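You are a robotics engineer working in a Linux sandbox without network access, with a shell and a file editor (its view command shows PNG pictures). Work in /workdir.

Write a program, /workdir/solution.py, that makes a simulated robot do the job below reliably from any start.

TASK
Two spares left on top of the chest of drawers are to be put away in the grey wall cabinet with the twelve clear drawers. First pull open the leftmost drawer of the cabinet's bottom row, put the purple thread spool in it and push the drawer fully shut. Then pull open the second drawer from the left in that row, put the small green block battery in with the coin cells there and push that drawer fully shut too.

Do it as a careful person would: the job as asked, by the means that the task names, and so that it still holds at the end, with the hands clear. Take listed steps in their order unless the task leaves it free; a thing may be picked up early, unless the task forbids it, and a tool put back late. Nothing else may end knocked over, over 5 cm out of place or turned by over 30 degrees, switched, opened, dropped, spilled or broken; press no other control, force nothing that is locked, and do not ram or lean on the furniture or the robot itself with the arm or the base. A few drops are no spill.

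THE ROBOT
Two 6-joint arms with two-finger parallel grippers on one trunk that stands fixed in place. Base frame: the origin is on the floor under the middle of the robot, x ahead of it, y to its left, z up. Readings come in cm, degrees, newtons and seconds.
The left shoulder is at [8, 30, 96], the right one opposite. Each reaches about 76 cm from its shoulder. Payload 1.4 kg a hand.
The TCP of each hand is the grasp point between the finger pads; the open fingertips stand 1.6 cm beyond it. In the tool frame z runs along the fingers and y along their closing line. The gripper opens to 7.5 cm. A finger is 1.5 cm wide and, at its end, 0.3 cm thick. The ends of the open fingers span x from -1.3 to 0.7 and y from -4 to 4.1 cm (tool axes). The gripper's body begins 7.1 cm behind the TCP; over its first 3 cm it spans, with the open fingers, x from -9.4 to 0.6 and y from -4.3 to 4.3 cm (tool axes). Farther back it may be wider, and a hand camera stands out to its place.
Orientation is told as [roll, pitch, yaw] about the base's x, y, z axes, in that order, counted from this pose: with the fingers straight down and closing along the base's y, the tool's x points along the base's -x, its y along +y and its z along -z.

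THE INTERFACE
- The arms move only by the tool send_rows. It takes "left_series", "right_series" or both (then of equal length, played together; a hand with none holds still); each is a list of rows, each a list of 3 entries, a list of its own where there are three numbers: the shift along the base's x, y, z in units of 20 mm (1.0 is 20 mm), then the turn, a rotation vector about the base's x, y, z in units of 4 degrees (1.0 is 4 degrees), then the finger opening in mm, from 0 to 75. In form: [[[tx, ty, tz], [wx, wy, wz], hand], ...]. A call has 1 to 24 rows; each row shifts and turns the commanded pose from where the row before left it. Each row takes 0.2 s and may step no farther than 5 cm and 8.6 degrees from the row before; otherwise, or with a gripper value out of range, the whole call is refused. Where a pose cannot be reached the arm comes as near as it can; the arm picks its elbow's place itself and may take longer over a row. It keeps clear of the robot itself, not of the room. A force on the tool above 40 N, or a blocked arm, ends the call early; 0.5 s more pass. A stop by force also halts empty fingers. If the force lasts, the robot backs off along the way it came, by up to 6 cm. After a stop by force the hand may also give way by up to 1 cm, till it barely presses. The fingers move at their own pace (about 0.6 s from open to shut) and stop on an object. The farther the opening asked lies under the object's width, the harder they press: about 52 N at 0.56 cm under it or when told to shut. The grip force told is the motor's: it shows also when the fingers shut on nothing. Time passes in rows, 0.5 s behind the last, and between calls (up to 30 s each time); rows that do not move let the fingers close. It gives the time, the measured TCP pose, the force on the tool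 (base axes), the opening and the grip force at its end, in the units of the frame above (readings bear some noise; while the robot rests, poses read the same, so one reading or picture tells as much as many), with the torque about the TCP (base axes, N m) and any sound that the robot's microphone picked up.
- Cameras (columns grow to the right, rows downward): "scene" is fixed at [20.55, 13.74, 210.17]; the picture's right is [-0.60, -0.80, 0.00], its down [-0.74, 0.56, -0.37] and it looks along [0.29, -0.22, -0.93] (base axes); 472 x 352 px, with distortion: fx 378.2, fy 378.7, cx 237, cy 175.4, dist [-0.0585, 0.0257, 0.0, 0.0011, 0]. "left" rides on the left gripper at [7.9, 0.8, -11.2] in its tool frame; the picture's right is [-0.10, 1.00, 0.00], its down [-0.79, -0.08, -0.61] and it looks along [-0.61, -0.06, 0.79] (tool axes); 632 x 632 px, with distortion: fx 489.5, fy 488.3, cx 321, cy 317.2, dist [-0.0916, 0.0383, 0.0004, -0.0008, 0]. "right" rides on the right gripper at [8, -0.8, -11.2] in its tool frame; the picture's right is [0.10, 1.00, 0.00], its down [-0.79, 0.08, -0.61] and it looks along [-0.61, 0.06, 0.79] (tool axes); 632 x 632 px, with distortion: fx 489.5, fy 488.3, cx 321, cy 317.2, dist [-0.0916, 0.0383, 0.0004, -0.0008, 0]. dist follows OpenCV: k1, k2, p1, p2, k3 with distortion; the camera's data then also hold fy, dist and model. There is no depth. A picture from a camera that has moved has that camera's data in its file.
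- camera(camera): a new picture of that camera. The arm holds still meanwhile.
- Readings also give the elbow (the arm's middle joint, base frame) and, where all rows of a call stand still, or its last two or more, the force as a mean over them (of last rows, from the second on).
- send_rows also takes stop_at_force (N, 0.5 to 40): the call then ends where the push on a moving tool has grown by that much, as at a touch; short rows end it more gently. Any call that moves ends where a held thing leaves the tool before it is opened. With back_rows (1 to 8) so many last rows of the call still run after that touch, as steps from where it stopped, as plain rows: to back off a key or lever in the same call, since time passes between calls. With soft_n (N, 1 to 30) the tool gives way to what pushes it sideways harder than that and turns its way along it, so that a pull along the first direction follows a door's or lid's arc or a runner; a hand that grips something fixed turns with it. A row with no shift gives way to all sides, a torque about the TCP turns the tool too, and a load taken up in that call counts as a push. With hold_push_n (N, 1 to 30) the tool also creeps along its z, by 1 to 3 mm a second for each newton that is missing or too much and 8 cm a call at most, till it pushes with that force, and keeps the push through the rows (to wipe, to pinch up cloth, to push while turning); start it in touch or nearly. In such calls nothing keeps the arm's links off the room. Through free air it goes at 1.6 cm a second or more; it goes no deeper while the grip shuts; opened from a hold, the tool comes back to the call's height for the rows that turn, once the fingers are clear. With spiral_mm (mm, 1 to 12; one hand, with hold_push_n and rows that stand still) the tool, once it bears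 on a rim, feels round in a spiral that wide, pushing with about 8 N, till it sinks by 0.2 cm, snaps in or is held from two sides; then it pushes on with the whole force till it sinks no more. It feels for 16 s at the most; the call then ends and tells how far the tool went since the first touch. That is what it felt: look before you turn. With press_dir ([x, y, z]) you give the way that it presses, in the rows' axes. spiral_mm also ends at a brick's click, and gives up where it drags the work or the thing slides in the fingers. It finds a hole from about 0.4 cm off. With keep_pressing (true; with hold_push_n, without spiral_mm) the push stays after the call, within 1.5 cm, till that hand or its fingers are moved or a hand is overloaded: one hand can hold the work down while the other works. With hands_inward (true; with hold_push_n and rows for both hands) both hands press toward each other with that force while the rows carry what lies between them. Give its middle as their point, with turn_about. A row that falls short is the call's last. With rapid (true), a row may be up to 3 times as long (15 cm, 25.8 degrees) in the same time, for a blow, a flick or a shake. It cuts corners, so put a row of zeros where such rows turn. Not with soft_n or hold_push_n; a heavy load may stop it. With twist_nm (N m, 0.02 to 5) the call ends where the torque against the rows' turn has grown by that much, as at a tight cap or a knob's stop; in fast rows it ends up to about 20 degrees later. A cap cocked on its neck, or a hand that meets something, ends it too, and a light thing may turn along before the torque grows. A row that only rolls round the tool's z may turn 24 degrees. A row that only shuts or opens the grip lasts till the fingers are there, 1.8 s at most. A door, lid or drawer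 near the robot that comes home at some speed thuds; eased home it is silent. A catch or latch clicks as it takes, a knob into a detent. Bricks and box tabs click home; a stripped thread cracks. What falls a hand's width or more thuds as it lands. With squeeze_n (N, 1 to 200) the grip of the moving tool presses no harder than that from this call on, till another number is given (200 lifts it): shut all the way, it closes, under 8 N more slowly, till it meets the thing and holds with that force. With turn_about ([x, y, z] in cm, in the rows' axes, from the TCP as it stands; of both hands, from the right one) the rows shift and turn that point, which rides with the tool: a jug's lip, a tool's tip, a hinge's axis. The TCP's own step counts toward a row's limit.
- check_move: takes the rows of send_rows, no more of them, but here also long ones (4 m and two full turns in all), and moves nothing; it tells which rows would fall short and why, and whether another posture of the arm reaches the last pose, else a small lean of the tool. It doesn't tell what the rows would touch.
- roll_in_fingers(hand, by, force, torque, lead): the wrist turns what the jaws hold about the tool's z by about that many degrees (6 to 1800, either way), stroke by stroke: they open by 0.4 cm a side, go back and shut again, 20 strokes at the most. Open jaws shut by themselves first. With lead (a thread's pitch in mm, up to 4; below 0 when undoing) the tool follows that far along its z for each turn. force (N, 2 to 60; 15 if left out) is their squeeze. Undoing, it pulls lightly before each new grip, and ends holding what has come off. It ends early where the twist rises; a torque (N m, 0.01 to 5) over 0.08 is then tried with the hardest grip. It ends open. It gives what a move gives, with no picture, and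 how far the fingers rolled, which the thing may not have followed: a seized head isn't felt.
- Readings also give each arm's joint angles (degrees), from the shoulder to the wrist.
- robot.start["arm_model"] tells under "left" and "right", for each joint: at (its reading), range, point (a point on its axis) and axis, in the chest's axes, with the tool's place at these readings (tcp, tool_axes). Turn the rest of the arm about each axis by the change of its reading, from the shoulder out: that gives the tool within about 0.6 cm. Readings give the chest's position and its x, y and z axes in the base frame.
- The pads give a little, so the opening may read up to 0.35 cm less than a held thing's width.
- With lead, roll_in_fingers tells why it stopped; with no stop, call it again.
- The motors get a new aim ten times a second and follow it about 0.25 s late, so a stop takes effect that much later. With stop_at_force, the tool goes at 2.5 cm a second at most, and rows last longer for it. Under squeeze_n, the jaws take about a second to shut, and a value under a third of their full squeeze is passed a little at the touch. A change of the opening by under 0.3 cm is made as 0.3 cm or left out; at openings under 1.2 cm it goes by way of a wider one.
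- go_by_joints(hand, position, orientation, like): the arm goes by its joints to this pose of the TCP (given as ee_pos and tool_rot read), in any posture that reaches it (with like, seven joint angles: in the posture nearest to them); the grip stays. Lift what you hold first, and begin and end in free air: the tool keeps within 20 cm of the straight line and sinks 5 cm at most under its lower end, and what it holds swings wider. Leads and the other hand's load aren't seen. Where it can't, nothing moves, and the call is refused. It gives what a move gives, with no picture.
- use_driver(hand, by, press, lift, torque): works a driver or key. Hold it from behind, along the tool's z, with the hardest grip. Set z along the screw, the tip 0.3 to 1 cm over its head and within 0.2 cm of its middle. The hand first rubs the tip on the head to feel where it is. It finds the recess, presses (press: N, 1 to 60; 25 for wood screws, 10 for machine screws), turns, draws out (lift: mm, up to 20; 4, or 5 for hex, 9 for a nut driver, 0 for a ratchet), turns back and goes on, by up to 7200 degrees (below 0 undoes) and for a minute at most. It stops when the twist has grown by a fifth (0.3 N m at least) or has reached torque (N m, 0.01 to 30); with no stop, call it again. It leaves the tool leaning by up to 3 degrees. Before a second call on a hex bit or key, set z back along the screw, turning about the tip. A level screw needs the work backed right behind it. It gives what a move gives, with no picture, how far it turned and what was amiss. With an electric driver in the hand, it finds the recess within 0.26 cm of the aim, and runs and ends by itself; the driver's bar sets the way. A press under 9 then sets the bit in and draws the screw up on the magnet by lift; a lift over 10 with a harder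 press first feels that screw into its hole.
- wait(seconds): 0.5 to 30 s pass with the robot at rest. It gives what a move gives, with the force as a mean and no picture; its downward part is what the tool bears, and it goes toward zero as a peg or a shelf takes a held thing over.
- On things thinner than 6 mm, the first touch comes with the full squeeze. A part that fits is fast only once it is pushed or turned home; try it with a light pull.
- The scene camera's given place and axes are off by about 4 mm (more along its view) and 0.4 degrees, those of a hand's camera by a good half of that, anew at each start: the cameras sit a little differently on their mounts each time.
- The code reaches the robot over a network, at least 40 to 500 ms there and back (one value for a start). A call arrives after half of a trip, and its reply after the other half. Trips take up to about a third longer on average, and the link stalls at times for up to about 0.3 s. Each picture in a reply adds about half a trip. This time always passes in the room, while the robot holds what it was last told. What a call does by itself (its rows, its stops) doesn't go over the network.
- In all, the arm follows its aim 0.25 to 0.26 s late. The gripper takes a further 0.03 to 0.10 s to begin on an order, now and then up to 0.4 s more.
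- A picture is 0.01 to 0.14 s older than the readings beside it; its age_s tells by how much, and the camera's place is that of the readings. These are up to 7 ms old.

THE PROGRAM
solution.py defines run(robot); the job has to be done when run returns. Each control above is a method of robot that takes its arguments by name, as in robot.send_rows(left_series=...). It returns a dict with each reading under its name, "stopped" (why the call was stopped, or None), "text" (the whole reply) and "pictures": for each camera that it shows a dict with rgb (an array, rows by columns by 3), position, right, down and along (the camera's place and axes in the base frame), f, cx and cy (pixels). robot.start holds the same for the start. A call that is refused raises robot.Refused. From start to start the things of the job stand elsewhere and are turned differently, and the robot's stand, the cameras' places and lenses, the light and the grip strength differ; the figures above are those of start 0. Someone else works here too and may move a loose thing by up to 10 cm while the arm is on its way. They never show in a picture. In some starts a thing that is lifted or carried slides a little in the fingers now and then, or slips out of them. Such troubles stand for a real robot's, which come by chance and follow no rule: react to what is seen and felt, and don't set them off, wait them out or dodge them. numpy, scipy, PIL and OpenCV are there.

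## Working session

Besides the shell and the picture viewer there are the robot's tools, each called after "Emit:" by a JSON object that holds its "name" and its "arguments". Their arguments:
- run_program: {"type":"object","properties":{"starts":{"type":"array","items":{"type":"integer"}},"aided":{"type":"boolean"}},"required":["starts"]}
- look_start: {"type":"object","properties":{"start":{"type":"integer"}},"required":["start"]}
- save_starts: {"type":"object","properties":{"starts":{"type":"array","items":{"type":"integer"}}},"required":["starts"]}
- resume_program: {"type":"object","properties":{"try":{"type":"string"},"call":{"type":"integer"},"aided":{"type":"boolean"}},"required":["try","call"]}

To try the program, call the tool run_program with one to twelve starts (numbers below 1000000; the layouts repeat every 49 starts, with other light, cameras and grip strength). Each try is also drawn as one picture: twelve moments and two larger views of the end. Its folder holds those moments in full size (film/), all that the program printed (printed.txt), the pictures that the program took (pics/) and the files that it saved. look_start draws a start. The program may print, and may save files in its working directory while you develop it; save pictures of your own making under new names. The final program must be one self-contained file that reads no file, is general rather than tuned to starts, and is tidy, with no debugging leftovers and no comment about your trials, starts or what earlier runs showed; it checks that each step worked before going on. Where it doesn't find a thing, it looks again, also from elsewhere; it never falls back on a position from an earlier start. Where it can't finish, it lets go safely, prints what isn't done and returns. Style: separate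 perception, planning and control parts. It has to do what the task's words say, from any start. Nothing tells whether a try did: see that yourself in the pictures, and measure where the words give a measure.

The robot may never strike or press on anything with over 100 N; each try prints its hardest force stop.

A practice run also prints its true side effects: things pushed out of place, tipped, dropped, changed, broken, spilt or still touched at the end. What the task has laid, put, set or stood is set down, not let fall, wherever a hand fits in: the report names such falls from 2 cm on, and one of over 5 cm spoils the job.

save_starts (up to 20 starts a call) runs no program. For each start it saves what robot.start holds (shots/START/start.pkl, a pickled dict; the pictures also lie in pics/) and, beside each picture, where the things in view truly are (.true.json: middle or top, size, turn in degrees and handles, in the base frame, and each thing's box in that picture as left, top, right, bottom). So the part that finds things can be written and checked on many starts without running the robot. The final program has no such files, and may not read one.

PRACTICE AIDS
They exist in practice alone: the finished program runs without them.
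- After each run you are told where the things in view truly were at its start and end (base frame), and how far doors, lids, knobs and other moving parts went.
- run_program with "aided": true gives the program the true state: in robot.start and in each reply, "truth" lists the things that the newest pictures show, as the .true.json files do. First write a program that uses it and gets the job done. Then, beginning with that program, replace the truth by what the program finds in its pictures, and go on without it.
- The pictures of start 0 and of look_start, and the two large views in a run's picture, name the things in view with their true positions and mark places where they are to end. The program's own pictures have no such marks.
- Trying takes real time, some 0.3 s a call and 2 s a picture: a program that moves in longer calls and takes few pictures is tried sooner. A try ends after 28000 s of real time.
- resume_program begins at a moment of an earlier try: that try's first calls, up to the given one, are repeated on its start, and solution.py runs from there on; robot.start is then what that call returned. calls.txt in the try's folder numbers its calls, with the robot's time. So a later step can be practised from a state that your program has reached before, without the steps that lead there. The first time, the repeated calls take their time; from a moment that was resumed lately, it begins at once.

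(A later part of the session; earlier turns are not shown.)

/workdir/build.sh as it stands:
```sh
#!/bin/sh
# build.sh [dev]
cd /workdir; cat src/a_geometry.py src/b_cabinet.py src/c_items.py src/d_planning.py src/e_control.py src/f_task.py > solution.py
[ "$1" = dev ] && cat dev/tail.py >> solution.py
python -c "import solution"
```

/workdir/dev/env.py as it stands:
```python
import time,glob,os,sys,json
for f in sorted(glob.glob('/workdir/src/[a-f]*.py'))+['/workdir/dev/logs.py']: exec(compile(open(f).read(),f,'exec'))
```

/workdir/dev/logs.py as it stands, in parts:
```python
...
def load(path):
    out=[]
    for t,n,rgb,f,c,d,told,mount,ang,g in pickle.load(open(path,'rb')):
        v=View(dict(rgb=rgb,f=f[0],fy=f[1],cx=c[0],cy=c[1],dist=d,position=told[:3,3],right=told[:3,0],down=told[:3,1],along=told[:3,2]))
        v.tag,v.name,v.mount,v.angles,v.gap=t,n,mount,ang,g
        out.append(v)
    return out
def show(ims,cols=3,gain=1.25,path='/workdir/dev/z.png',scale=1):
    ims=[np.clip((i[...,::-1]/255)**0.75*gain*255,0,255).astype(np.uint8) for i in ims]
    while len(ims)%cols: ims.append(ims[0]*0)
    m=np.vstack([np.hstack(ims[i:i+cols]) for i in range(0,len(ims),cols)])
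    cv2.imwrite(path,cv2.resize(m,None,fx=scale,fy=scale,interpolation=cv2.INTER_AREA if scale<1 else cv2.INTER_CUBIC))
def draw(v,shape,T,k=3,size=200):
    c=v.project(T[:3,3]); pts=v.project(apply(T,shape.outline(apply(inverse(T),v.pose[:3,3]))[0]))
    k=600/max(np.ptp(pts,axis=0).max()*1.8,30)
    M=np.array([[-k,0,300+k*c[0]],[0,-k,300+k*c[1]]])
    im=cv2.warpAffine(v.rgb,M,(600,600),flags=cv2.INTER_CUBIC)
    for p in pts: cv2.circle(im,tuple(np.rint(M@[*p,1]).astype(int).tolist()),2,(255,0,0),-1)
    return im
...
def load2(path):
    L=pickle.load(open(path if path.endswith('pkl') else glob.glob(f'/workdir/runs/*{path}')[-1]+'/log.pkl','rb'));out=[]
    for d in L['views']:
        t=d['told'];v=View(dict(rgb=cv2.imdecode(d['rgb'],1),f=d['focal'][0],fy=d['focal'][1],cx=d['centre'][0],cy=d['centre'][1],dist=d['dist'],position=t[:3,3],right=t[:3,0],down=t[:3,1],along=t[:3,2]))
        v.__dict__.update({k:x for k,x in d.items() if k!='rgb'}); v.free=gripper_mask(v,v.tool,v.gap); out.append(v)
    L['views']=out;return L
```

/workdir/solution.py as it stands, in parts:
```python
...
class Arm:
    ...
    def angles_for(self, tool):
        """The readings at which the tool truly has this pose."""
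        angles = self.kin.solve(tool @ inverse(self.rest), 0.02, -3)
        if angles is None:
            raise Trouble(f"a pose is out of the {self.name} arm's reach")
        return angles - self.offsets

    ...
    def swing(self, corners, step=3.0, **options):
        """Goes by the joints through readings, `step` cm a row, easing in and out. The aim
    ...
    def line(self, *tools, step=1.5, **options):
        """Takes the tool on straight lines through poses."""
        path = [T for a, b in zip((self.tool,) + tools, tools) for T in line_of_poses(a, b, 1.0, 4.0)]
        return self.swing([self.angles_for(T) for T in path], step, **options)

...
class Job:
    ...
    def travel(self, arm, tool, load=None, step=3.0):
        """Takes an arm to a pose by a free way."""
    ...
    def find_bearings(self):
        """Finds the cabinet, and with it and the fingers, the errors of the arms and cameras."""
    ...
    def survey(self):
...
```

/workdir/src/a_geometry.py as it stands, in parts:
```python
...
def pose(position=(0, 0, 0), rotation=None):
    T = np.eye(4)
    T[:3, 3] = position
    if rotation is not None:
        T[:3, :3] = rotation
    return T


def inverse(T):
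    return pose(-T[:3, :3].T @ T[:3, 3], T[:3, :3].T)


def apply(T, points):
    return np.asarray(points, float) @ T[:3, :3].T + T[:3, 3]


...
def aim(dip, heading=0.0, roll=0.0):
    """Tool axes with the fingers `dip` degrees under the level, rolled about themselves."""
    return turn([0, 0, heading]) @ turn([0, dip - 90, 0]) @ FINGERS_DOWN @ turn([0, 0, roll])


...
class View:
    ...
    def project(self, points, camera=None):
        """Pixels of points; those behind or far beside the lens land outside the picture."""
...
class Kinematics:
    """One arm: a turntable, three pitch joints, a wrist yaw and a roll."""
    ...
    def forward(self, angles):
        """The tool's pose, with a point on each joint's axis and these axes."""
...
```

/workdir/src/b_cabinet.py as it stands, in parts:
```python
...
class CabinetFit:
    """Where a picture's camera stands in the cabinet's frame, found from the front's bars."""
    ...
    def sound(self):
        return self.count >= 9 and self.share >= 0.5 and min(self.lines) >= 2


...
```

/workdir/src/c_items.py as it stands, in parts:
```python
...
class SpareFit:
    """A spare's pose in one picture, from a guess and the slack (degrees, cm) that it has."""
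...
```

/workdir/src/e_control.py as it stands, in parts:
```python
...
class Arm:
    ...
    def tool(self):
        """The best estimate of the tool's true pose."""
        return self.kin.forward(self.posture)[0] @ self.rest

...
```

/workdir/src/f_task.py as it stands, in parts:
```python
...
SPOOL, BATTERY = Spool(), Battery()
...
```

View /workdir/dev/z.png

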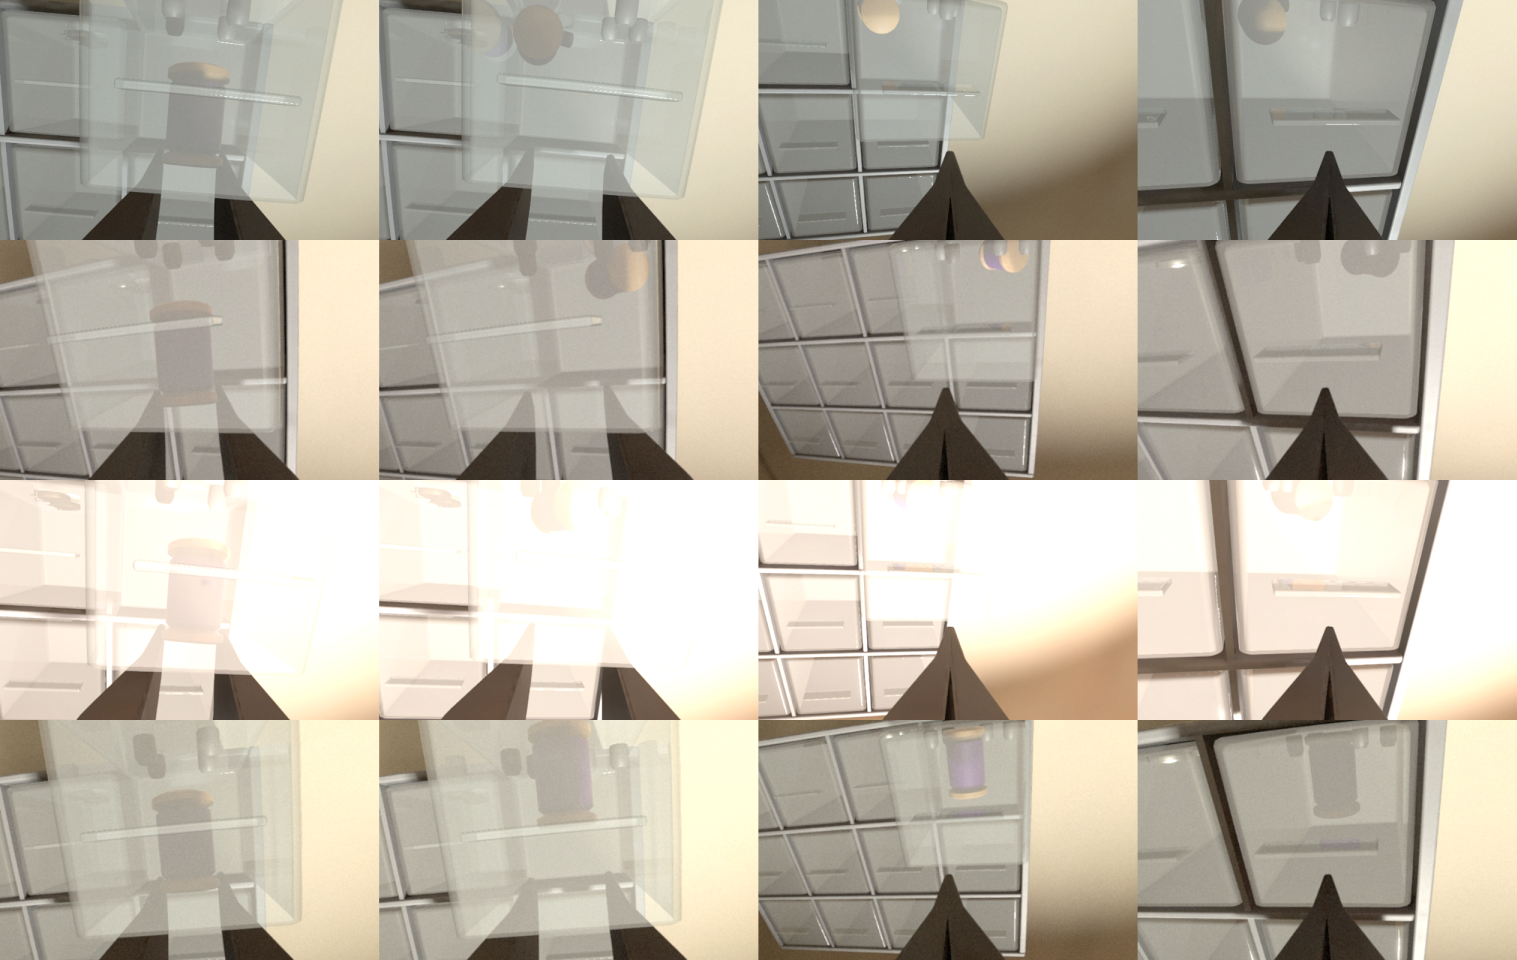

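```bash
cd /workdir && cat > dev/v3.py <<'E'
exec(open('/workdir/dev/env.py').read())
for r in sys.argv[1:]:
    L=load2(r); V=L['views']
    k=[i for i,v in enumerate(V) if v.tag.startswith('put_in')][0]
    sh=[i for i,v in enumerate(V) if 'shut_drawer' in v.tag and i>k][:2]
    for n,vi,tr in L['truth']:
        if vi in [k-1,k]+sh: 
            print(r,vi,[{a:b for a,b in t.items() if a not in('name','size','box')} for t in tr if t['name'] in('thread spool',)],[t['centre'] for t in tr if t['name']=='valve cap'])
print([t for t in tr if t['name'] in('thread spool','valve cap')][:2])
E
python dev/v3.py 009_start0 010_start4 010_start6 010_start13 010_start11 010_start14
```

```text
009_start0 24 [{'centre': [56.0, 1.7, 120.0], 'yaw': -52.0, 'tilt': 13, 'foot_top_z': [117.4, 122.5]}] [[57.0, 3.0, 114.8], [57.0, 0.0, 114.8], [60.5, 3.0, 114.8], [60.5, 0.0, 114.8]]
009_start0 25 [{'centre': [56.4, 0.9, 115.6], 'yaw': -154.0, 'tilt': 90, 'foot_top_z': [114.1, 117.0]}] [[58.7, 0.9, 114.8], [58.3, 5.2, 114.8], [60.5, 3.0, 114.8], [60.5, 0.0, 114.8]]
009_start0 27 [{'centre': [56.4, 0.9, 115.6], 'yaw': -154.0, 'tilt': 90, 'foot_top_z': [114.1, 117.0]}] [[58.7, 0.9, 114.8], [58.3, 5.2, 114.8], [60.5, 3.0, 114.8], [60.5, 0.0, 114.8]]
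009_start0 28 [{'centre': [68.7, 0.5, 115.6], 'yaw': -155.0, 'tilt': 90, 'foot_top_z': [113.6, 117.5]}] [[71.3, 5.2, 114.8], [71.9, 0.9, 114.8], [73.8, 3.0, 114.8], [73.8, 0.0, 114.8]]
010_start4 23 [{'centre': [50.6, -3.5, 119.7], 'yaw': -96.0, 'tilt': 10, 'foot_top_z': [117.3, 122.1]}] [[52.0, -5.0, 114.8], [52.0, -2.0, 114.8], [55.5, -5.0, 114.8], [55.5, -2.0, 114.8]]
010_start4 24 [{'centre': [56.8, -6.0, 115.6], 'yaw': 85.0, 'tilt': 90, 'foot_top_z': [113.7, 117.4]}] [[52.2, -1.6, 114.8], [56.1, -1.7, 114.8], [55.5, -0.1, 114.8], [60.5, -4.4, 114.7]]
010_start4 26 [{'centre': [56.8, -6.0, 115.6], 'yaw': 85.0, 'tilt': 90, 'foot_top_z': [113.7, 117.4]}] [[52.2, -1.6, 114.8], [55.5, -0.1, 114.8], [56.1, -1.7, 114.8], [60.6, -4.4, 114.7]]
010_start4 27 [{'centre': [69.8, -6.0, 115.6], 'yaw': 87.0, 'tilt': 90, 'foot_top_z': [113.7, 117.4]}] [[65.0, -1.6, 114.8], [68.9, -1.7, 114.8], [68.6, -0.1, 114.8], [73.5, -4.4, 114.7]]
010_start6 24 [{'centre': [55.8, 1.7, 120.0], 'yaw': -123.0, 'tilt': 12, 'foot_top_z': [117.5, 122.5]}] [[57.0, 3.0, 114.8], [57.0, 0.0, 114.8], [60.5, 3.0, 114.8], [60.5, 0.0, 114.8]]
010_start6 25 [{'centre': [64.7, 2.9, 115.5], 'yaw': -125.0, 'tilt': 90, 'foot_top_z': [113.7, 117.4]}] [[57.0, 0.0, 114.8], [60.5, 3.0, 114.8], [59.6, 5.0, 114.8], [61.2, -1.8, 114.8]]
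010_start6 27 [{'centre': [64.8, 2.9, 115.6], 'yaw': -125.0, 'tilt': 90, 'foot_top_z': [113.7, 117.4]}] [[57.0, 0.0, 114.8], [59.6, 5.0, 114.8], [60.5, 3.0, 114.8], [61.3, -1.8, 114.8]]
010_start6 28 [{'centre': [77.2, 2.4, 115.6], 'yaw': -126.0, 'tilt': 90, 'foot_top_z': [114.0, 117.1]}] [[70.1, 0.0, 114.8], [72.7, 5.0, 114.8], [73.6, 3.0, 114.8], [74.4, -1.8, 114.8]]
010_start13 23 [{'centre': [55.6, -3.6, 119.8], 'yaw': -140.0, 'tilt': 13, 'foot_top_z': [117.3, 122.4]}] [[57.0, -5.0, 114.8], [57.0, -2.0, 114.8], [60.5, -5.0, 114.8], [60.5, -2.0, 114.8]]
010_start13 24 [{'centre': [62.6, -3.7, 115.5], 'yaw': -108.0, 'tilt': 90, 'foot_top_z': [113.9, 117.1]}] [[60.7, -5.8, 114.8], [61.3, -4.6, 114.8], [61.9, -1.1, 114.8], [64.1, 0.0, 114.8]]
010_start13 26 [{'centre': [62.6, -3.7, 115.5], 'yaw': -108.0, 'tilt': 90, 'foot_top_z': [113.9, 117.1]}] [[60.7, -5.8, 114.8], [61.3, -4.6, 114.8], [61.9, -1.1, 114.8], [64.1, 0.0, 114.8]]
010_start13 27 [{'centre': [75.1, -3.7, 115.6], 'yaw': -109.0, 'tilt': 90, 'foot_top_z': [114.0, 117.1]}] [[73.3, -5.8, 114.8], [73.7, -4.8, 114.8], [74.5, -1.1, 114.8], [76.7, 0.0, 114.8]]
010_start11 24 [{'centre': [55.9, 11.6, 119.3], 'yaw': 36.0, 'tilt': 7, 'foot_top_z': [116.9, 121.7]}] [[57.0, 13.0, 114.8], [57.0, 10.0, 114.8], [60.5, 13.0, 114.8], [60.5, 10.0, 114.8]]
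010_start11 25 [{'centre': [56.2, 11.8, 116.3], 'yaw': 43.0, 'tilt': 0, 'foot_top_z': [114.2, 118.5]}] [[58.9, 8.9, 114.8], [60.5, 13.0, 114.8], [60.5, 10.0, 114.8], [60.1, 14.9, 114.8]]
010_start11 27 [{'centre': [56.2, 11.8, 116.3], 'yaw': 43.0, 'tilt': 0, 'foot_top_z': [114.2, 118.5]}] [[58.9, 8.9, 114.8], [60.1, 14.9, 114.8], [60.5, 13.0, 114.8], [60.5, 10.0, 114.8]]
010_start11 28 [{'centre': [69.3, 11.8, 116.3], 'yaw': 43.0, 'tilt': 0, 'foot_top_z': [114.2, 118.5]}] [[72.3, 8.9, 114.8], [73.5, 14.9, 114.8], [73.8, 13.0, 114.8], [73.8, 10.0, 114.8]]
010_start14 24 [{'centre': [49.4, -3.4, 119.9], 'yaw': -124.0, 'tilt': 9, 'foot_top_z': [117.5, 122.4]}] [[52.0, -2.0, 114.8], [52.0, -5.0, 114.8], [55.5, -2.0, 114.8], [55.5, -5.0, 114.8]]
010_start14 25 [{'centre': [50.4, -3.5, 116.3], 'yaw': -126.0, 'tilt': 0, 'foot_top_z': [114.2, 118.5]}] [[52.0, -5.0, 114.8], [52.0, -2.0, 114.8], [55.5, -4.9, 114.8], [55.5, -1.9, 114.8]]
[{'name': 'thread spool', 'centre': [50.4, -3.5, 116.3], 'size': [2.8, 2.8, 4.3], 'yaw': -126.0, 'tilt': 0, 'foot_top_z': [114.2, 118.5]}, {'name': 'valve cap', 'centre': [52.0, -5.0, 114.8], 'size': [1.1, 1.1, 1.2], 'yaw': -90.0, 'tilt': 0, 'foot_top_z': [114.2, 115.4]}]
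```

```bash
cd /workdir && cat > dev/v4.py <<'E'
exec(open('/workdir/dev/env.py').read())
L=load2('010_start4')
for n,vi,tr in L['truth']:
    if vi==24: print([t for t in tr if t['name']=='valve cap'])
for r in ['010_start4','010_start14','010_start33']:
    L=load2(r); S=L['start']
    print(r,S['right_ee_pos'],S['right_joint angles'],S['right_elbow'])
    for m in L['moves'][2:4]: print(m['name'],m['tag'][:20],m['before'],m['angles'],m['force'],m['stop']); print(m['aims'][:6])
E
python dev/v4.py; ls shots | head -50; ls runs/010_start4/film
```

```text
[{'name': 'valve cap', 'centre': [52.2, -1.6, 114.8], 'size': [1.1, 1.1, 1.2], 'yaw': -92.0, 'tilt': 0, 'foot_top_z': [114.2, 115.4]}, {'name': 'valve cap', 'centre': [56.1, -1.7, 114.8], 'size': [1.1, 1.1, 1.2], 'yaw': -47.0, 'tilt': 0, 'foot_top_z': [114.2, 115.4]}, {'name': 'valve cap', 'centre': [55.5, -0.1, 114.8], 'size': [1.1, 1.1, 1.2], 'yaw': -89.0, 'tilt': 0, 'foot_top_z': [114.2, 115.4]}, {'name': 'valve cap', 'centre': [60.5, -4.4, 114.7], 'size': [1.1, 1.1, 1.2], 'yaw': 157.0, 'tilt': 95, 'foot_top_z': [113.9, 115.5]}]
010_start4 [49.86, -30.27, 88.78] [-0.1, 51.8, 0.0, 50.8, 76.7, 90.5, -0.3] [28.7, -30.11, 112.26]
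right swing<line<rise<find [-0.13 51.83 50.71 76.75 90.5  -0.33] [-0.22 42.07 63.37 65.76 90.17 -0.22] [-4.6  1.2 -0.5] stopped in row 4 (right hand): the force on the tool passed its limit at 40 N (the readings are from after the stop); the commanded pose is now the measured one
[[-0.23 47.98 55.43 72.55 90.16 -0.34]
 [-0.44 41.56 63.   65.51 89.74 -0.35]
 [-0.58 35.7  69.69 58.8  89.5  -0.31]
 [-0.6  31.4  73.54 55.33 89.47 -0.31]
 [-0.61 27.34 76.97 52.09 89.45 -0.31]
 [-0.62 23.49 80.08 48.96 89.42 -0.31]]
right swing<travel<find_be [-0.22 42.07 63.37 65.76 90.17 -0.22] [  2.9  -50.73 115.13  40.22  70.84  -5.26] [0.4 1.6 2.7] None
[[ 0.06 38.92 65.38 64.53 89.19 -0.66]
 [ 0.36 33.32 68.47 63.04 88.07 -1.06]
 [ 0.56 27.62 71.63 61.53 86.92 -1.36]
 [ 0.75 21.79 74.84 59.99 85.75 -1.67]
 [ 0.95 15.85 78.13 58.41 84.56 -1.99]
 [ 1.16  9.76 81.49 56.8  83.34 -2.31]]
010_start14 [49.74, -30.02, 88.83] [-0.1, 51.8, 0.0, 50.8, 77.0, 89.7, 0.2] [28.68, -30.08, 112.3]
right swing<line<rise<find [-0.15 51.78 50.72 77.1  89.7   0.15] [ 0.26  4.81 91.72 44.87 90.37 -0.03] [ 6.4 -0.4  2.8] None
[[-0.06 47.91 55.48 72.86 89.88  0.08]
 [ 0.08 41.45 63.13 65.75 90.16 -0.09]
 [ 0.18 35.55 69.89 58.97 90.35 -0.25]
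 [ 0.19 31.18 73.82 55.38 90.36 -0.26]
 [ 0.18 27.11 77.24 52.15 90.35 -0.26]
 [ 0.18 23.26 80.34 49.03 90.35 -0.26]]
right swing<travel<find_be [ 0.26  4.81 91.72 44.87 90.37 -0.03] [  3.88 -50.95 114.07  41.72  72.    -5.03] [-0.1 -2.8  2.7] None
[[  0.3    1.88  92.79  44.67  88.59  -0.64]
 [  0.57  -3.14  94.89  44.35  86.92  -1.1 ]
 [  0.84  -8.27  97.03  43.99  85.21  -1.57]
 [  1.11 -13.5   99.22  43.61  83.47  -2.06]
 [  1.4  -18.86 101.45  43.23  81.69  -2.55]
 [  1.69 -24.34 103.74  42.83  79.86  -3.06]]
010_start33 [49.97, -30.0, 89.08] [-0.1, 51.8, 0.0, 50.0, 77.2, 89.7, 0.2] [28.69, -30.09, 112.3]
right swing<line<rise<find [-0.11 51.81 49.98 77.21 89.7   0.19] [ 0.12  5.46 90.56 45.38 90.29 -0.14] [ 4.7 -1.   3.4] None
[[-0.01 47.99 54.65 73.04 89.89  0.12]
 [ 0.13 41.6  62.14 66.08 90.18 -0.05]
 [ 0.23 35.77 68.76 59.45 90.37 -0.22]
 [ 0.23 31.53 72.52 56.08 90.38 -0.22]
 [ 0.23 27.49 75.95 52.84 90.38 -0.22]
 [ 0.24 23.68 79.05 49.71 90.38 -0.22]]
right swing<travel<find_be [ 0.12  5.46 90.56 45.38 90.29 -0.14] [  3.4  -50.43 114.2   41.12  71.43  -5.07] [1.5 0.4 1.5] None
[[  0.43   2.49  91.52  45.35  88.68  -0.53]
 [  0.7   -2.57  93.72  44.96  87.01  -1.  ]
 [  0.97  -7.73  95.97  44.54  85.32  -1.47]
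 [  1.25 -13.01  98.27  44.1   83.58  -1.95]
 [  1.53 -18.41 100.62  43.66  81.81  -2.45]
 [  1.82 -23.94 103.03  43.2   79.99  -2.96]]
0
1
10
11
12
13
14
15
16
17
18
19
2
20
21
22
23
24
25
26
27
28
29
3
30
31
32
33
34
35
36
37
38
39
4
5
6
7
8
9
00_0s.png
01_10s.png
02_23s.png
03_40s.png
04_51s.png
05_63s.png
06_75s.png
07_87s.png
08_101s.png
09_117s.png
10_135s.png
11_146s.png
```

```bash
cd /workdir && cat > dev/v5.py <<'E'
exec(open('/workdir/dev/env.py').read())
for r in ['008_start4','010_start4']:
    L=load2(r); S=L['start']
    chest=pose(S["chest position"], np.array(S["chest axes"]).T); kin=Kinematics(S['arm_model']['right'],chest)
    print(kin.wrist,kin.neck,kin.upper,kin.fore)
    for m in L['moves'][:5]:
        if m['name']=='right':
            for q in (m['before'],m['angles']):
                T,P,A=kin.forward(q); print(r,m['stop'] and 'STOP',q,'tcp',T[:3,3],'wrist',apply(T,kin.wrist),'j4',P[3], 'dip',np.degrees(np.arcsin(-T[2,2])).round(1))
rows=[]
for s in range(40):
    S=pickle.load(open(f'/workdir/shots/{s}/start.pkl','rb'))
    tr={}
    for f in glob.glob(f'/workdir/shots/{s}/pics/*.true.json'):
        d=json.load(open(f)); 
        for t in (d if isinstance(d,list) else d.get('things',d.get('truth'))): tr[t['name']]=t
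    H=tr['bottom left parts cabinet drawer']['handles'][0] if 'bottom left parts cabinet drawer' in tr else None
    print(s,np.array(S['left_ee_pos']),np.array(S['right_ee_pos']),H,tr['used battery box']['centre'][:2],tr['steel parts dish']['centre'][:2])
E
python dev/v5.py; cat runs/008_start4/printed.txt | head
```

```text
[ -4.4    0.   -16.62] 7.407309693684184 26.40518699043806 25.22522745189822
008_start4 STOP [-0.13 51.83 50.71 76.75 90.5  -0.33] tcp [ 49.86 -30.26  88.78] wrist [ 54.06 -30.1  105.46] j4 [ 53.97 -30.1  112.86] dip 89.1
008_start4 STOP [ 0.07 41.72 59.16 78.22 90.6  -0.13] tcp [ 46.73 -30.13  92.89] wrist [ 50.87 -29.94 109.58] j4 [ 50.76 -29.94 116.99] dip 88.9
008_start4 None [ 0.07 41.72 59.16 78.22 90.6  -0.13] tcp [ 46.73 -30.13  92.89] wrist [ 50.87 -29.94 109.58] j4 [ 50.76 -29.94 116.99] dip 88.9
008_start4 None [  3.15 -50.94 116.24  41.01  72.13  -4.96] tcp [ 28.12 -24.03 117.57] wrist [ 14.33 -29.54 126.26] j4 [  7.24 -29.93 128.34] dip 15.5
[ -4.4    0.   -16.62] 7.407309693684184 26.40518699043806 25.22522745189822
010_start4 STOP [-0.13 51.83 50.71 76.75 90.5  -0.33] tcp [ 49.86 -30.26  88.78] wrist [ 54.06 -30.1  105.46] j4 [ 53.97 -30.1  112.86] dip 89.1
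010_start4 STOP [-0.22 42.07 63.37 65.76 90.17 -0.22] tcp [ 50.22 -30.23  90.45] wrist [ 52.03 -30.17 107.55] j4 [ 50.9  -30.17 114.87] dip 81.2
010_start4 None [-0.22 42.07 63.37 65.76 90.17 -0.22] tcp [ 50.22 -30.23  90.45] wrist [ 52.03 -30.17 107.55] j4 [ 50.9  -30.17 114.87] dip 81.2
010_start4 None [  2.9  -50.73 115.13  40.22  70.84  -5.26] tcp [ 28.15 -23.79 118.61] wrist [ 14.21 -29.58 126.85] j4 [  7.05 -29.94 128.72] dip 13.8
0 [39.74 30.2  88.56] [ 30.7  -30.18  88.45] [64.0, 1.6, 118.6] [45.8, -22.5] [53.8, -43.5]
1 [39.86 29.76 88.59] [ 30.87 -29.83  88.49] [64.0, 1.6, 118.6] [49.1, -19.0] [57.1, -40.0]
2 [39.82 30.06 88.57] [ 30.52 -30.06  88.42] [64.0, -3.4, 118.6] [45.8, -21.7] [53.8, -42.7]
3 [39.62 29.72 88.8 ] [ 30.71 -30.01  88.44] [64.0, 1.6, 118.6] [48.8, -19.0] [56.8, -40.0]
4 [39.83 30.03 88.79] [ 49.86 -30.27  88.78] [59.0, -3.4, 118.6] [40.8, -26.2] [48.8, -47.2]
5 [39.65 29.73 88.47] [ 30.68 -29.99  88.46] [64.0, 6.5, 118.6] [41.2, -14.0] [49.2, -35.0]
6 [39.72 29.92 88.63] [ 37.86 -40.92  88.57] [64.0, 1.6, 118.6] [40.8, -19.0] [48.8, -40.0]
7 [39.67 30.08 88.58] [ 37.69 -41.05  88.6 ] [64.0, 1.6, 118.6] [40.7, -19.0] [48.7, -40.0]
8 [39.4  30.07 89.1 ] [ 39.74 -29.74  88.53] [64.0, 11.6, 118.6] [45.8, -12.6] [53.8, -33.6]
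9 [39.84 29.75 88.91] [ 37.78 -40.88  88.69] [64.0, 1.6, 118.6] [41.1, -19.0] [49.1, -40.0]
10 [39.9  30.14 88.75] [ 37.82 -41.02  88.6 ] [64.0, 1.6, 118.6] [40.8, -19.0] [48.9, -40.0]
11 [39.71 30.22 88.6 ] [ 39.5  -29.94  88.56] [64.0, 11.6, 118.6] [42.1, -9.0] [50.3, -30.4]
12 [39.77 29.96 88.55] [ 29.19 -37.81  88.42] [59.0, 1.6, 118.6] [36.5, -19.0] [44.5, -40.0]
13 [39.71 30.05 88.84] [ 49.78 -29.96  88.76] [64.0, -3.4, 118.6] [42.7, -24.0] [50.7, -45.0]
14 [39.77 30.1  88.9 ] [ 49.74 -30.02  88.83] [59.0, -3.4, 118.6] [35.4, -24.0] [43.4, -45.0]
15 [39.7  30.05 88.59] [ 39.74 -29.87  88.51] [64.0, 11.6, 118.6] [49.0, -9.0] [57.0, -30.0]
16 [39.8  30.05 88.63] [ 39.73 -29.96  88.51] [64.0, 6.5, 118.6] [49.2, -14.0] [57.2, -35.0]
17 [39.75 29.96 88.56] [ 30.7  -29.92  88.43] [64.0, 1.6, 118.6] [49.3, -19.0] [57.3, -40.0]
18 [39.71 30.08 88.65] [ 39.87 -30.    88.53] [64.0, 11.6, 118.6] [45.8, -12.0] [53.8, -33.0]
19 [39.85 30.09 88.65] [ 39.46 -30.01  88.58] [64.0, 11.6, 118.6] [45.8, -12.5] [53.8, -33.5]
20 [39.81 29.98 88.55] [ 30.69 -30.07  88.42] [64.0, 1.6, 118.6] [48.8, -19.0] [56.8, -40.0]
21 [39.69 30.09 88.59] [ 39.74 -30.01  88.52] [64.0, 11.6, 118.6] [45.8, -6.1] [53.8, -27.1]
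22 [39.8  29.92 88.49] [ 30.27 -29.98  88.41] [64.0, 1.6, 118.6] [49.4, -19.0] [57.4, -40.0]
23 [39.65 29.73 88.48] [ 37.84 -40.95  88.5 ] [64.0, 1.6, 118.6] [43.4, -19.0] [51.4, -40.0]
24 [39.88 30.29 88.39] [ 30.66 -30.26  88.41] [64.0, 1.6, 118.6] [45.8, -22.1] [53.8, -43.1]
25 [39.29 29.94 89.13] [ 37.83 -40.84  88.56] [64.0, 1.6, 118.6] [40.8, -19.0] [48.8, -40.1]
26 [39.79 29.78 88.63] [ 30.39 -29.8   88.48] [64.0, 1.6, 118.6] [49.3, -19.0] [57.3, -40.0]
27 [39.44 30.12 88.74] [ 39.92 -29.88  88.5 ] [64.0, 11.6, 118.6] [48.5, -9.0] [56.5, -30.0]
28 [39.62 29.84 88.78] [ 30.76 -29.91  88.44] [64.0, 6.5, 118.6] [41.2, -14.0] [49.2, -35.0]
29 [39.5  29.78 89.1 ] [ 30.33 -30.13  88.43] [64.0, 11.6, 118.6] [40.9, -9.0] [48.9, -30.0]
30 [40.   29.89 88.54] [ 30.67 -29.85  88.44] [64.0, 1.6, 118.6] [49.0, -19.0] [57.0, -40.0]
31 [39.37 29.83 88.92] [ 37.76 -40.93  88.51] [64.0, 1.6, 118.6] [41.2, -19.0] [49.2, -40.0]
32 [39.32 29.77 89.03] [ 37.84 -40.82  88.5 ] [64.0, 1.6, 118.6] [42.5, -19.0] [50.5, -40.0]
33 [39.72 30.1  89.14] [ 49.97 -30.    89.08] [59.0, -3.4, 118.6] [35.5, -24.0] [43.5, -45.0]
34 [39.83 29.74 88.52] [ 30.27 -30.04  88.42] [64.0, 1.6, 118.6] [47.3, -19.0] [55.3, -40.0]
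35 [39.76 30.15 88.62] [ 39.76 -29.87  88.53] [59.0, 6.5, 118.6] [43.8, -14.0] [51.8, -35.0]
36 [39.91 29.72 88.51] [ 30.68 -30.3   88.45] [64.0, 1.6, 118.6] [45.8, -20.6] [53.8, -41.6]
37 [39.81 29.87 88.52] [ 30.54 -29.87  88.41] [64.0, 1.6, 118.6] [48.7, -19.0] [56.7, -40.0]
38 [39.61 29.93 88.53] [ 29.33 -37.86  88.47] [64.0, 1.6, 118.6] [40.5, -19.0] [48.5, -40.0]
39 [39.81 29.74 88.53] [ 30.68 -30.25  88.42] [64.0, 1.6, 118.6] [45.8, -20.7] [53.8, -41.7]
left mount [ 0.15 -0.02 -0.11 -0.04 -0.05  0.01] [  7.96   0.82 -11.15] [  7.97   0.79 -11.18]
left (np.int64(60), np.float64(0.8823529411764706), np.float64(28.66883524678932), (5, 4), array([ 60.36,   1.15, 113.59]))
[ 60.72   1.78 113.58   0.58   0.06   0.01   0.03   0.06  -0.12  -1.03   0.     0.     0.     0.     0.     0.  ]
  !! call 4 ["right joints allow a turn about the tool's z of: [120.0, -120.0]", 'the right forearm leant on something, up to 47 N', 'stops so far: 1', 'stopped in row 8 (right hand): the arm was blocked; the commanded pose is now the measured one']
right mount [ 0.11 -0.06 -0.04  0.13 -0.1  -0.28] [  7.98  -0.74 -11.17] [  7.94  -0.72 -11.19]
right (np.int64(69), np.float64(1.0), np.float64(44.762621716101755), (5, 4), array([ 60.76,   0.97, 113.45]))
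[ 60.56   1.73 113.74   0.35  -0.23   0.08  -0.36   0.41  -0.57  -1.25  -0.17  -0.43  -0.19  -1.04  -1.55   2.35]
taken
true [ 59.8    1.45 113.27]
left 37 1.0 [ 0.9   0.59 -0.11  0.46  0.45 -0.08]
```

```bash
cd /workdir && cat > dev/v6.py <<'E'
exec(open('/workdir/dev/env.py').read())
ims=[]
for r in ['009_start0','010_start4','010_start6','010_start11','010_start13','010_start14','010_start33']:
    L=load2(r); V=L['views']; TR={vi:tr for n,vi,tr in L['truth']}
    H=[t for tr in TR.values() for t in tr if t['name']=='bottom left parts cabinet drawer'][0]['handles'][0]
    cab=pose(np.array(H)+[0.8,4.85,-5.33])
    for i,v in enumerate(V):
        if v.tag.startswith('sight_cabinet<put_in'):
            C=np.array(cab); 
            fit=CabinetFit(v,inverse(cab)@v.pose,2,2,3)
            cam=cab@fit.camera; tool=cam@inverse(v.mount)
            name='thread spool' if v.gap>2.62 or i<30 else 'block battery'
            t=[t for t in TR[i] if t['name']==name]
            if not t: continue
            t=t[0]; shape=SPOOL if name=='thread spool' else BATTERY
            held=apply(inverse(tool),t['centre']); dip=np.degrees(np.arcsin(-tool[2,2]))
            s=''
            if shape is SPOOL:
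                G=pose(held,aim(dip+t['tilt']).T)
                f=SpareFit(v,shape,v.tool@G,[.1,.1,.1,.5,.5,.5],0.6); s=f'fit {(inverse(v.tool)@f.pose)[:3,3]} {f.score:.2f}'
                if len(ims)<9 and abs(tool[2,3]-128)<3 and i%2==0: ims.append(draw(v,shape,v.tool@G))
            print(r,i,name[:6],fit.sound(),fit.count,'held',held,'dip',dip.round(1),'tilt',t['tilt'],s)
show(ims,cols=4,scale=0.6)
E
python dev/v6.py
```

```text
009_start0 20 thread True 41 held [ 2.12 -0.08  1.08] dip 5.0 tilt 25 fit [ 1.77 -0.18  1.81] 0.69
009_start0 22 thread True 25 held [2.07 0.02 1.09] dip 7.7 tilt 22 fit [ 1.74 -0.13  1.85] 0.74
009_start0 23 thread True 24 held [2.18 0.03 1.02] dip 17.0 tilt 13 fit [2.18 0.03 1.02] 0.00
009_start0 40 block  True 46 held [ 1.82 -0.06  1.79] dip 7.7 tilt 27 
009_start0 42 block  True 16 held [ 1.94 -0.05  1.82] dip 7.9 tilt 28 
009_start0 43 block  True 13 held [ 1.82 -0.21  1.88] dip 20.3 tilt 15 
010_start4 19 thread True 27 held [ 2.19 -0.08  1.61] dip 11.1 tilt 19 fit [2.35 0.02 1.63] 0.70
010_start4 21 thread True 16 held [ 2.17 -0.09  1.57] dip 8.7 tilt 21 fit [2.2  0.01 1.86] 0.69
010_start4 22 thread False 8 held [2.21 0.1  1.83] dip 20.6 tilt 10 fit [2.21 0.1  1.83] 0.00
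010_start6 20 thread True 39 held [ 2.21 -0.02  1.42] dip 5.1 tilt 25 fit [ 2.16 -0.04  1.63] 0.70
010_start6 22 thread True 27 held [2.28 0.   1.41] dip 8.2 tilt 22 fit [ 2.16 -0.06  1.65] 0.70
010_start6 23 thread True 22 held [ 2.3  -0.03  1.46] dip 18.3 tilt 12 fit [ 2.3  -0.03  1.46] 0.00
010_start6 40 block  True 47 held [ 1.16 -0.1   2.46] dip 8.4 tilt 46 
010_start6 42 block  True 18 held [ 1.07 -0.11  2.51] dip 10.3 tilt 44 
010_start6 43 block  True 13 held [ 1.14 -0.21  2.55] dip 21.3 tilt 32 
010_start11 20 thread True 36 held [ 2.23 -0.11  1.43] dip 11.5 tilt 18 fit [ 1.87 -0.21  2.27] 0.71
010_start11 22 thread True 19 held [ 2.25 -0.03  1.52] dip 12.2 tilt 18 fit [ 1.85 -0.21  2.27] 0.71
010_start11 23 thread False 6 held [ 2.34 -0.19  1.34] dip 23.4 tilt 7 fit [ 2.34 -0.19  1.34] 0.00
010_start11 40 block  True 54 held [1.68 0.03 1.37] dip 2.3 tilt 28 
010_start11 42 block  True 17 held [ 1.73 -0.12  1.3 ] dip 2.4 tilt 28 
010_start11 43 block  False 8 held [ 1.79 -0.17  1.37] dip 12.5 tilt 18 
010_start13 19 thread True 28 held [2.29 0.09 1.45] dip 3.2 tilt 27 fit [2.21 0.03 1.75] 0.68
010_start13 21 thread True 10 held [ 2.37 -0.02  1.26] dip 8.0 tilt 22 fit [2.42 0.03 1.43] 0.67
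010_start13 22 thread False 3 held [ 3.18 -0.3  -0.01] dip 17.2 tilt 13 fit [ 3.18 -0.3  -0.01] 0.00
010_start14 20 thread True 31 held [ 2.08 -0.07  0.78] dip 10.2 tilt 20 fit [ 1.81 -0.08  1.66] 0.70
010_start14 22 thread True 21 held [2.29 0.01 0.78] dip 11.2 tilt 19 fit [ 1.85 -0.08  1.63] 0.76
010_start14 23 thread True 12 held [2.3  0.03 0.87] dip 20.5 tilt 10 fit [2.3  0.03 0.87] 0.00
010_start33 20 thread True 30 held [2.06 0.13 1.64] dip 9.2 tilt 21 fit [1.99 0.05 2.11] 0.61
```

View /workdir/dev/z.png

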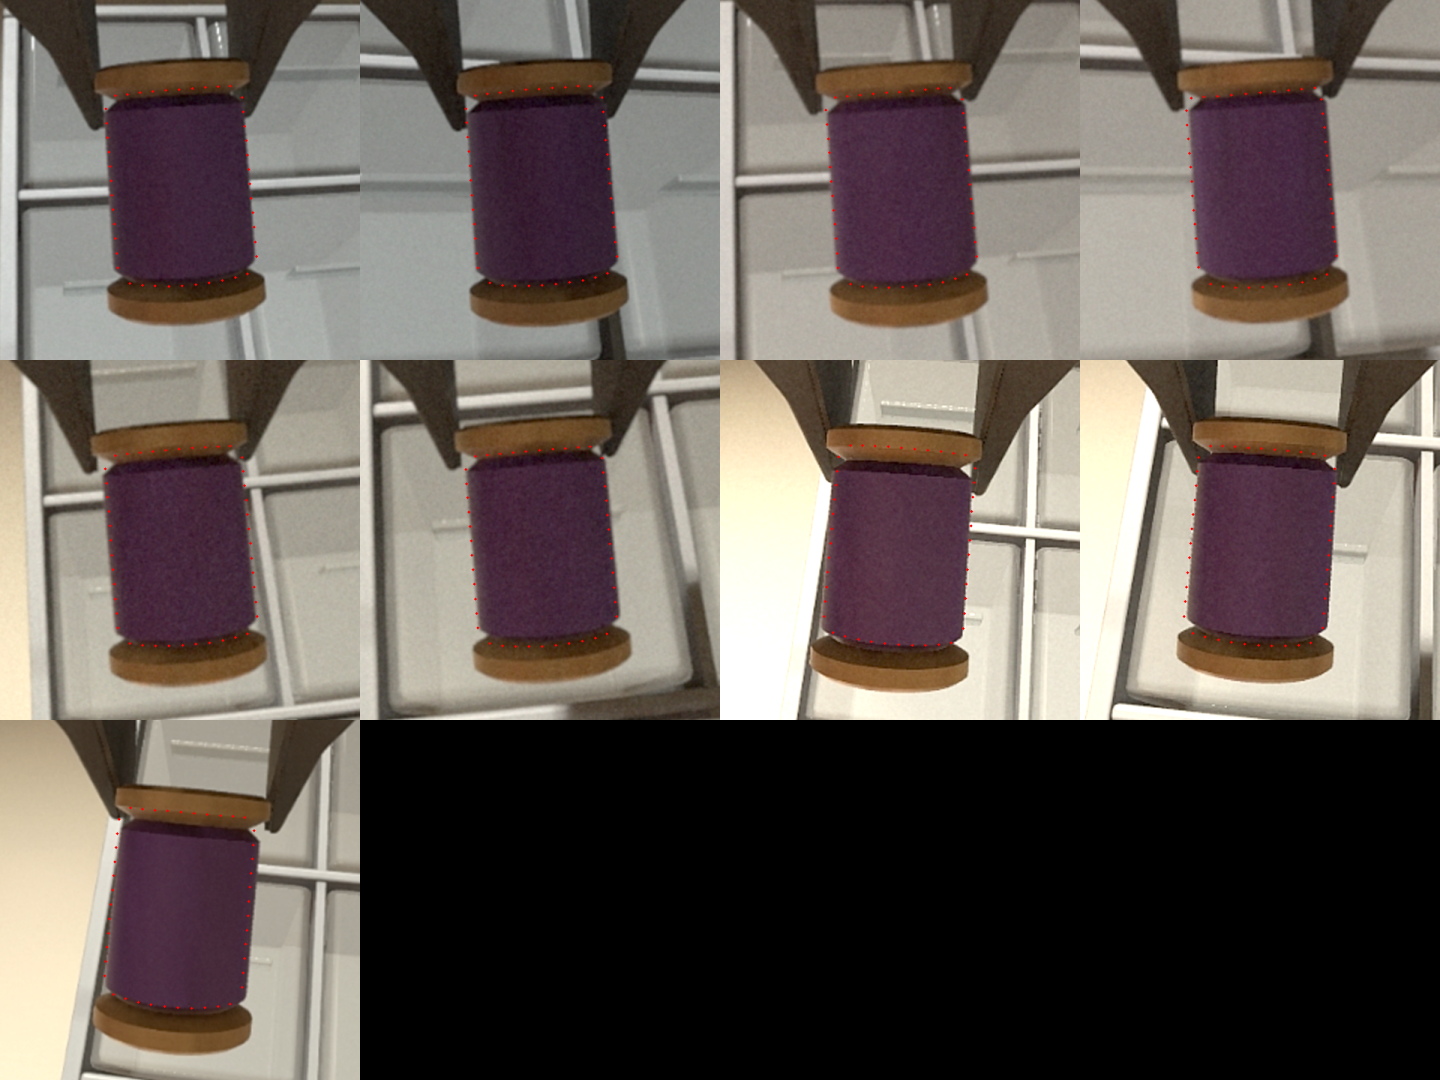

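```bash
cd /workdir && cat > dev/v7.py <<'E'
exec(open('/workdir/dev/env.py').read())
for r in ['009_start0','010_start4','010_start6','010_start11','010_start13','010_start14','010_start33']:
    L=load2(r); M=L['moves']
    seq=[m for m in M if 'open_drawer' in m['tag']]
    x0=None;s=''
    for m in seq:
        if m['tag'].startswith('grip') and m['gap']<1: x0=m['tool'][:3,3]; s=f'{r} {m["name"]} gap {m["gap"]} at {x0}: '
        elif m['tag'].startswith('grip'): print(s); x0=None
        elif x0 is not None: d=x0-m['tool'][:3,3]; s+=f'{d[0]:.2f}({d[1]:.1f},{d[2]:.1f} F{m["force"][0]:.0f}) '
L=load2('010_start4'); v=L['views'][19]
c=v.project(apply(v.tool,[2.2,0,1.6])); k=5
M=np.array([[-k,0,450+k*c[0]],[0,-k,450+k*c[1]]])
a=cv2.warpAffine(v.rgb,M,(900,900),flags=cv2.INTER_CUBIC)
L=load2('010_start13'); v=[v for v in L['views'] if v.tag.startswith('check_hold<pick')][-1]
c=v.project(apply(v.tool,[2.1,0,1.4]))
M=np.array([[-k,0,450+k*c[0]],[0,-k,450+k*c[1]]])
b=cv2.warpAffine(v.rgb,M,(900,900),flags=cv2.INTER_CUBIC)
show([a,b],cols=2,scale=0.8)
E
python dev/v7.py
```

```text
009_start0 left gap 0.27 at [ 62.86   1.64 118.73]: 10.84(0.2,0.0 F4) 12.66(0.2,0.1 F7) 12.47(0.0,0.1 F-3) 
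009_start0 right gap 0.29 at [ 62.86  -8.13 118.92]: 10.90(-0.1,0.1 F5) 12.62(-0.1,0.1 F9) 12.44(0.1,0.1 F-4) 
010_start4 right gap 0.23 at [ 58.16  -2.7  118.8 ]: 10.69(0.1,0.0 F4) 12.47(0.1,0.0 F6) 12.26(0.3,0.1 F-3) 
010_start4 right gap 0.27 at [ 58.41 -12.24 118.8 ]: 10.81(0.1,0.0 F6) 12.48(0.1,-0.0 F8) 12.32(0.2,0.0 F-4) 
010_start6 left gap 0.26 at [ 62.63   1.37 118.72]: 10.90(0.2,0.1 F4) 12.58(0.1,0.0 F10) 12.36(-0.0,0.1 F-2) 
010_start6 right gap 0.26 at [ 62.25  -8.62 118.78]: 10.87(-0.1,-0.0 F4) 12.59(-0.1,-0.0 F10) 12.43(-0.0,0.1 F-4) 
010_start11 left gap 0.27 at [ 63.36  11.69 118.66]: 10.77(-0.1,0.0 F4) 12.48(-0.1,0.0 F9) 12.35(-0.2,0.1 F-3) 
010_start11 left gap 0.27 at [ 63.27   1.8  118.79]: 10.88(0.2,0.0 F6) 12.60(0.1,0.0 F7) 12.39(0.0,0.1 F-2) 
010_start13 right gap 0.28 at [ 63.45  -3.07 118.8 ]: 10.72(-0.1,-0.0 F4) 12.53(-0.1,-0.0 F6) 12.35(0.0,0.0 F-3) 
010_start13 right gap 0.28 at [ 63.48 -12.69 118.74]: 10.81(0.1,-0.0 F5) 12.52(0.1,-0.0 F7) 12.33(0.3,-0.0 F-3) 
010_start14 right gap 0.27 at [ 58.47  -3.07 118.74]: 10.68(0.2,0.1 F3) 12.44(0.2,0.1 F9) 12.19(0.3,0.1 F-3) 
010_start33 right gap 0.26 at [ 59.11  -3.31 118.72]: 10.85(-0.0,0.1 F4) 12.59(0.0,0.1 F7) 12.41(0.1,0.1 F-1) 
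```

View /workdir/dev/z.png

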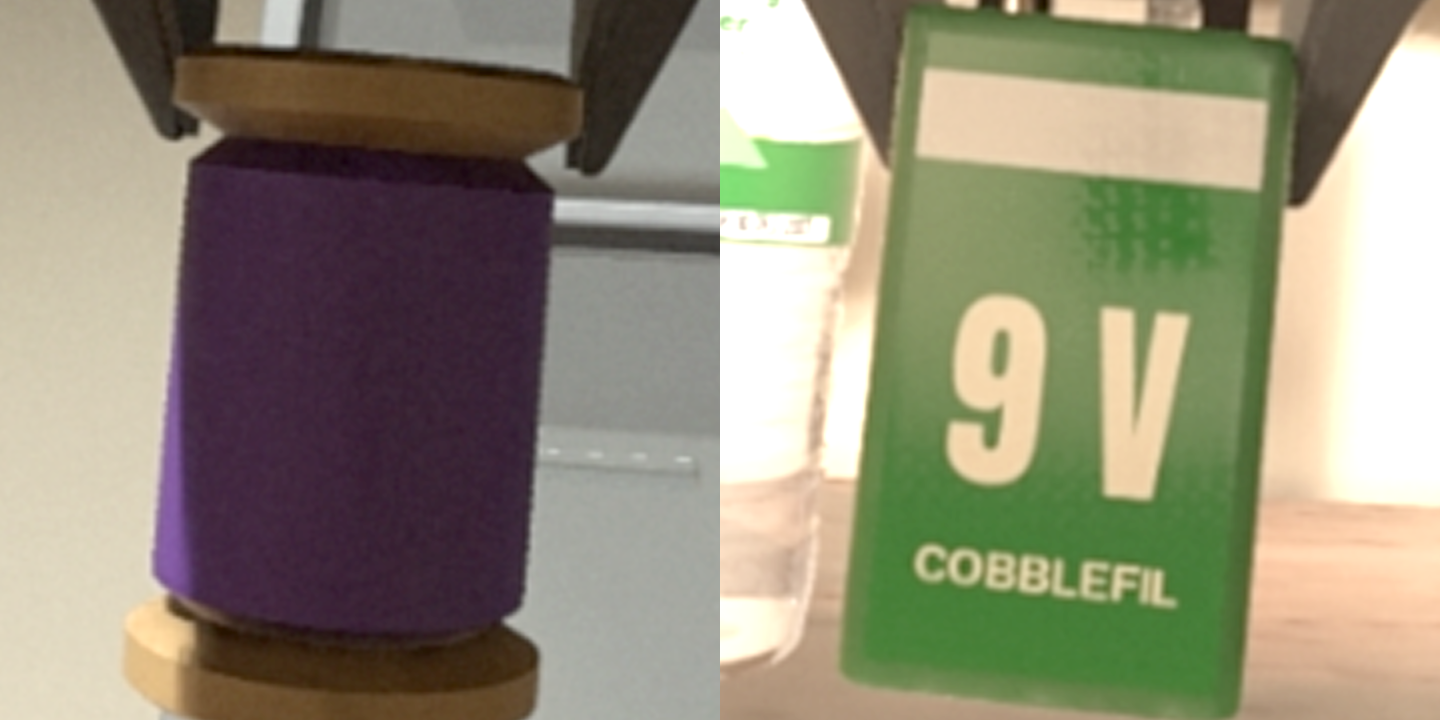

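```bash
cd /workdir && ./build.sh dev && cat >> solution.py <<'E'

def _run(robot):
    job = Job(robot)
    job.find_bearings()
    job.survey()
    arm = job.arms[0]
    print([k for k in robot.start])
    for dip in (50, 24, 18, 12):
        R = aim(dip, -35)
        low = max(1.35*np.sin(np.radians(dip)) + 0.8*np.cos(np.radians(dip)), 8.1*np.cos(np.radians(dip)) - 11.8*np.sin(np.radians(dip)) + 1.6)
        job.travel(arm, pose([52, 0, 86 + low + 4], R))
        arm.line(pose([52, 0, 86 + low + 1.5], R), step=0.6)
        s = ''
        for dz in np.arange(1.2, -2.0, -0.3):
            arm.swing([arm.angles_for(pose([52, 0, 86 + low + dz], R))], 0.5)
            T = arm.tool; d = np.arcsin(-T[2, 2])
            cam = T[2, 3] - (8.1*np.cos(d) - 11.8*np.sin(d) + 1.6) - 86
            tip = T[2, 3] - (1.35*np.sin(d) + 0.8*np.cos(d)) - 86
            s += f'{dz:.1f}:{cam if dip<40 else tip:.2f}/{arm.force[2]:.0f} '
            if arm.force[2] > 14: break
        print(dip, s)
        arm.line(pose([52, 0, 86 + low + 4], R), step=0.8)
    r = robot.wait(seconds=0.5); print([k for k in r])
E
```

```text
(no output)
```

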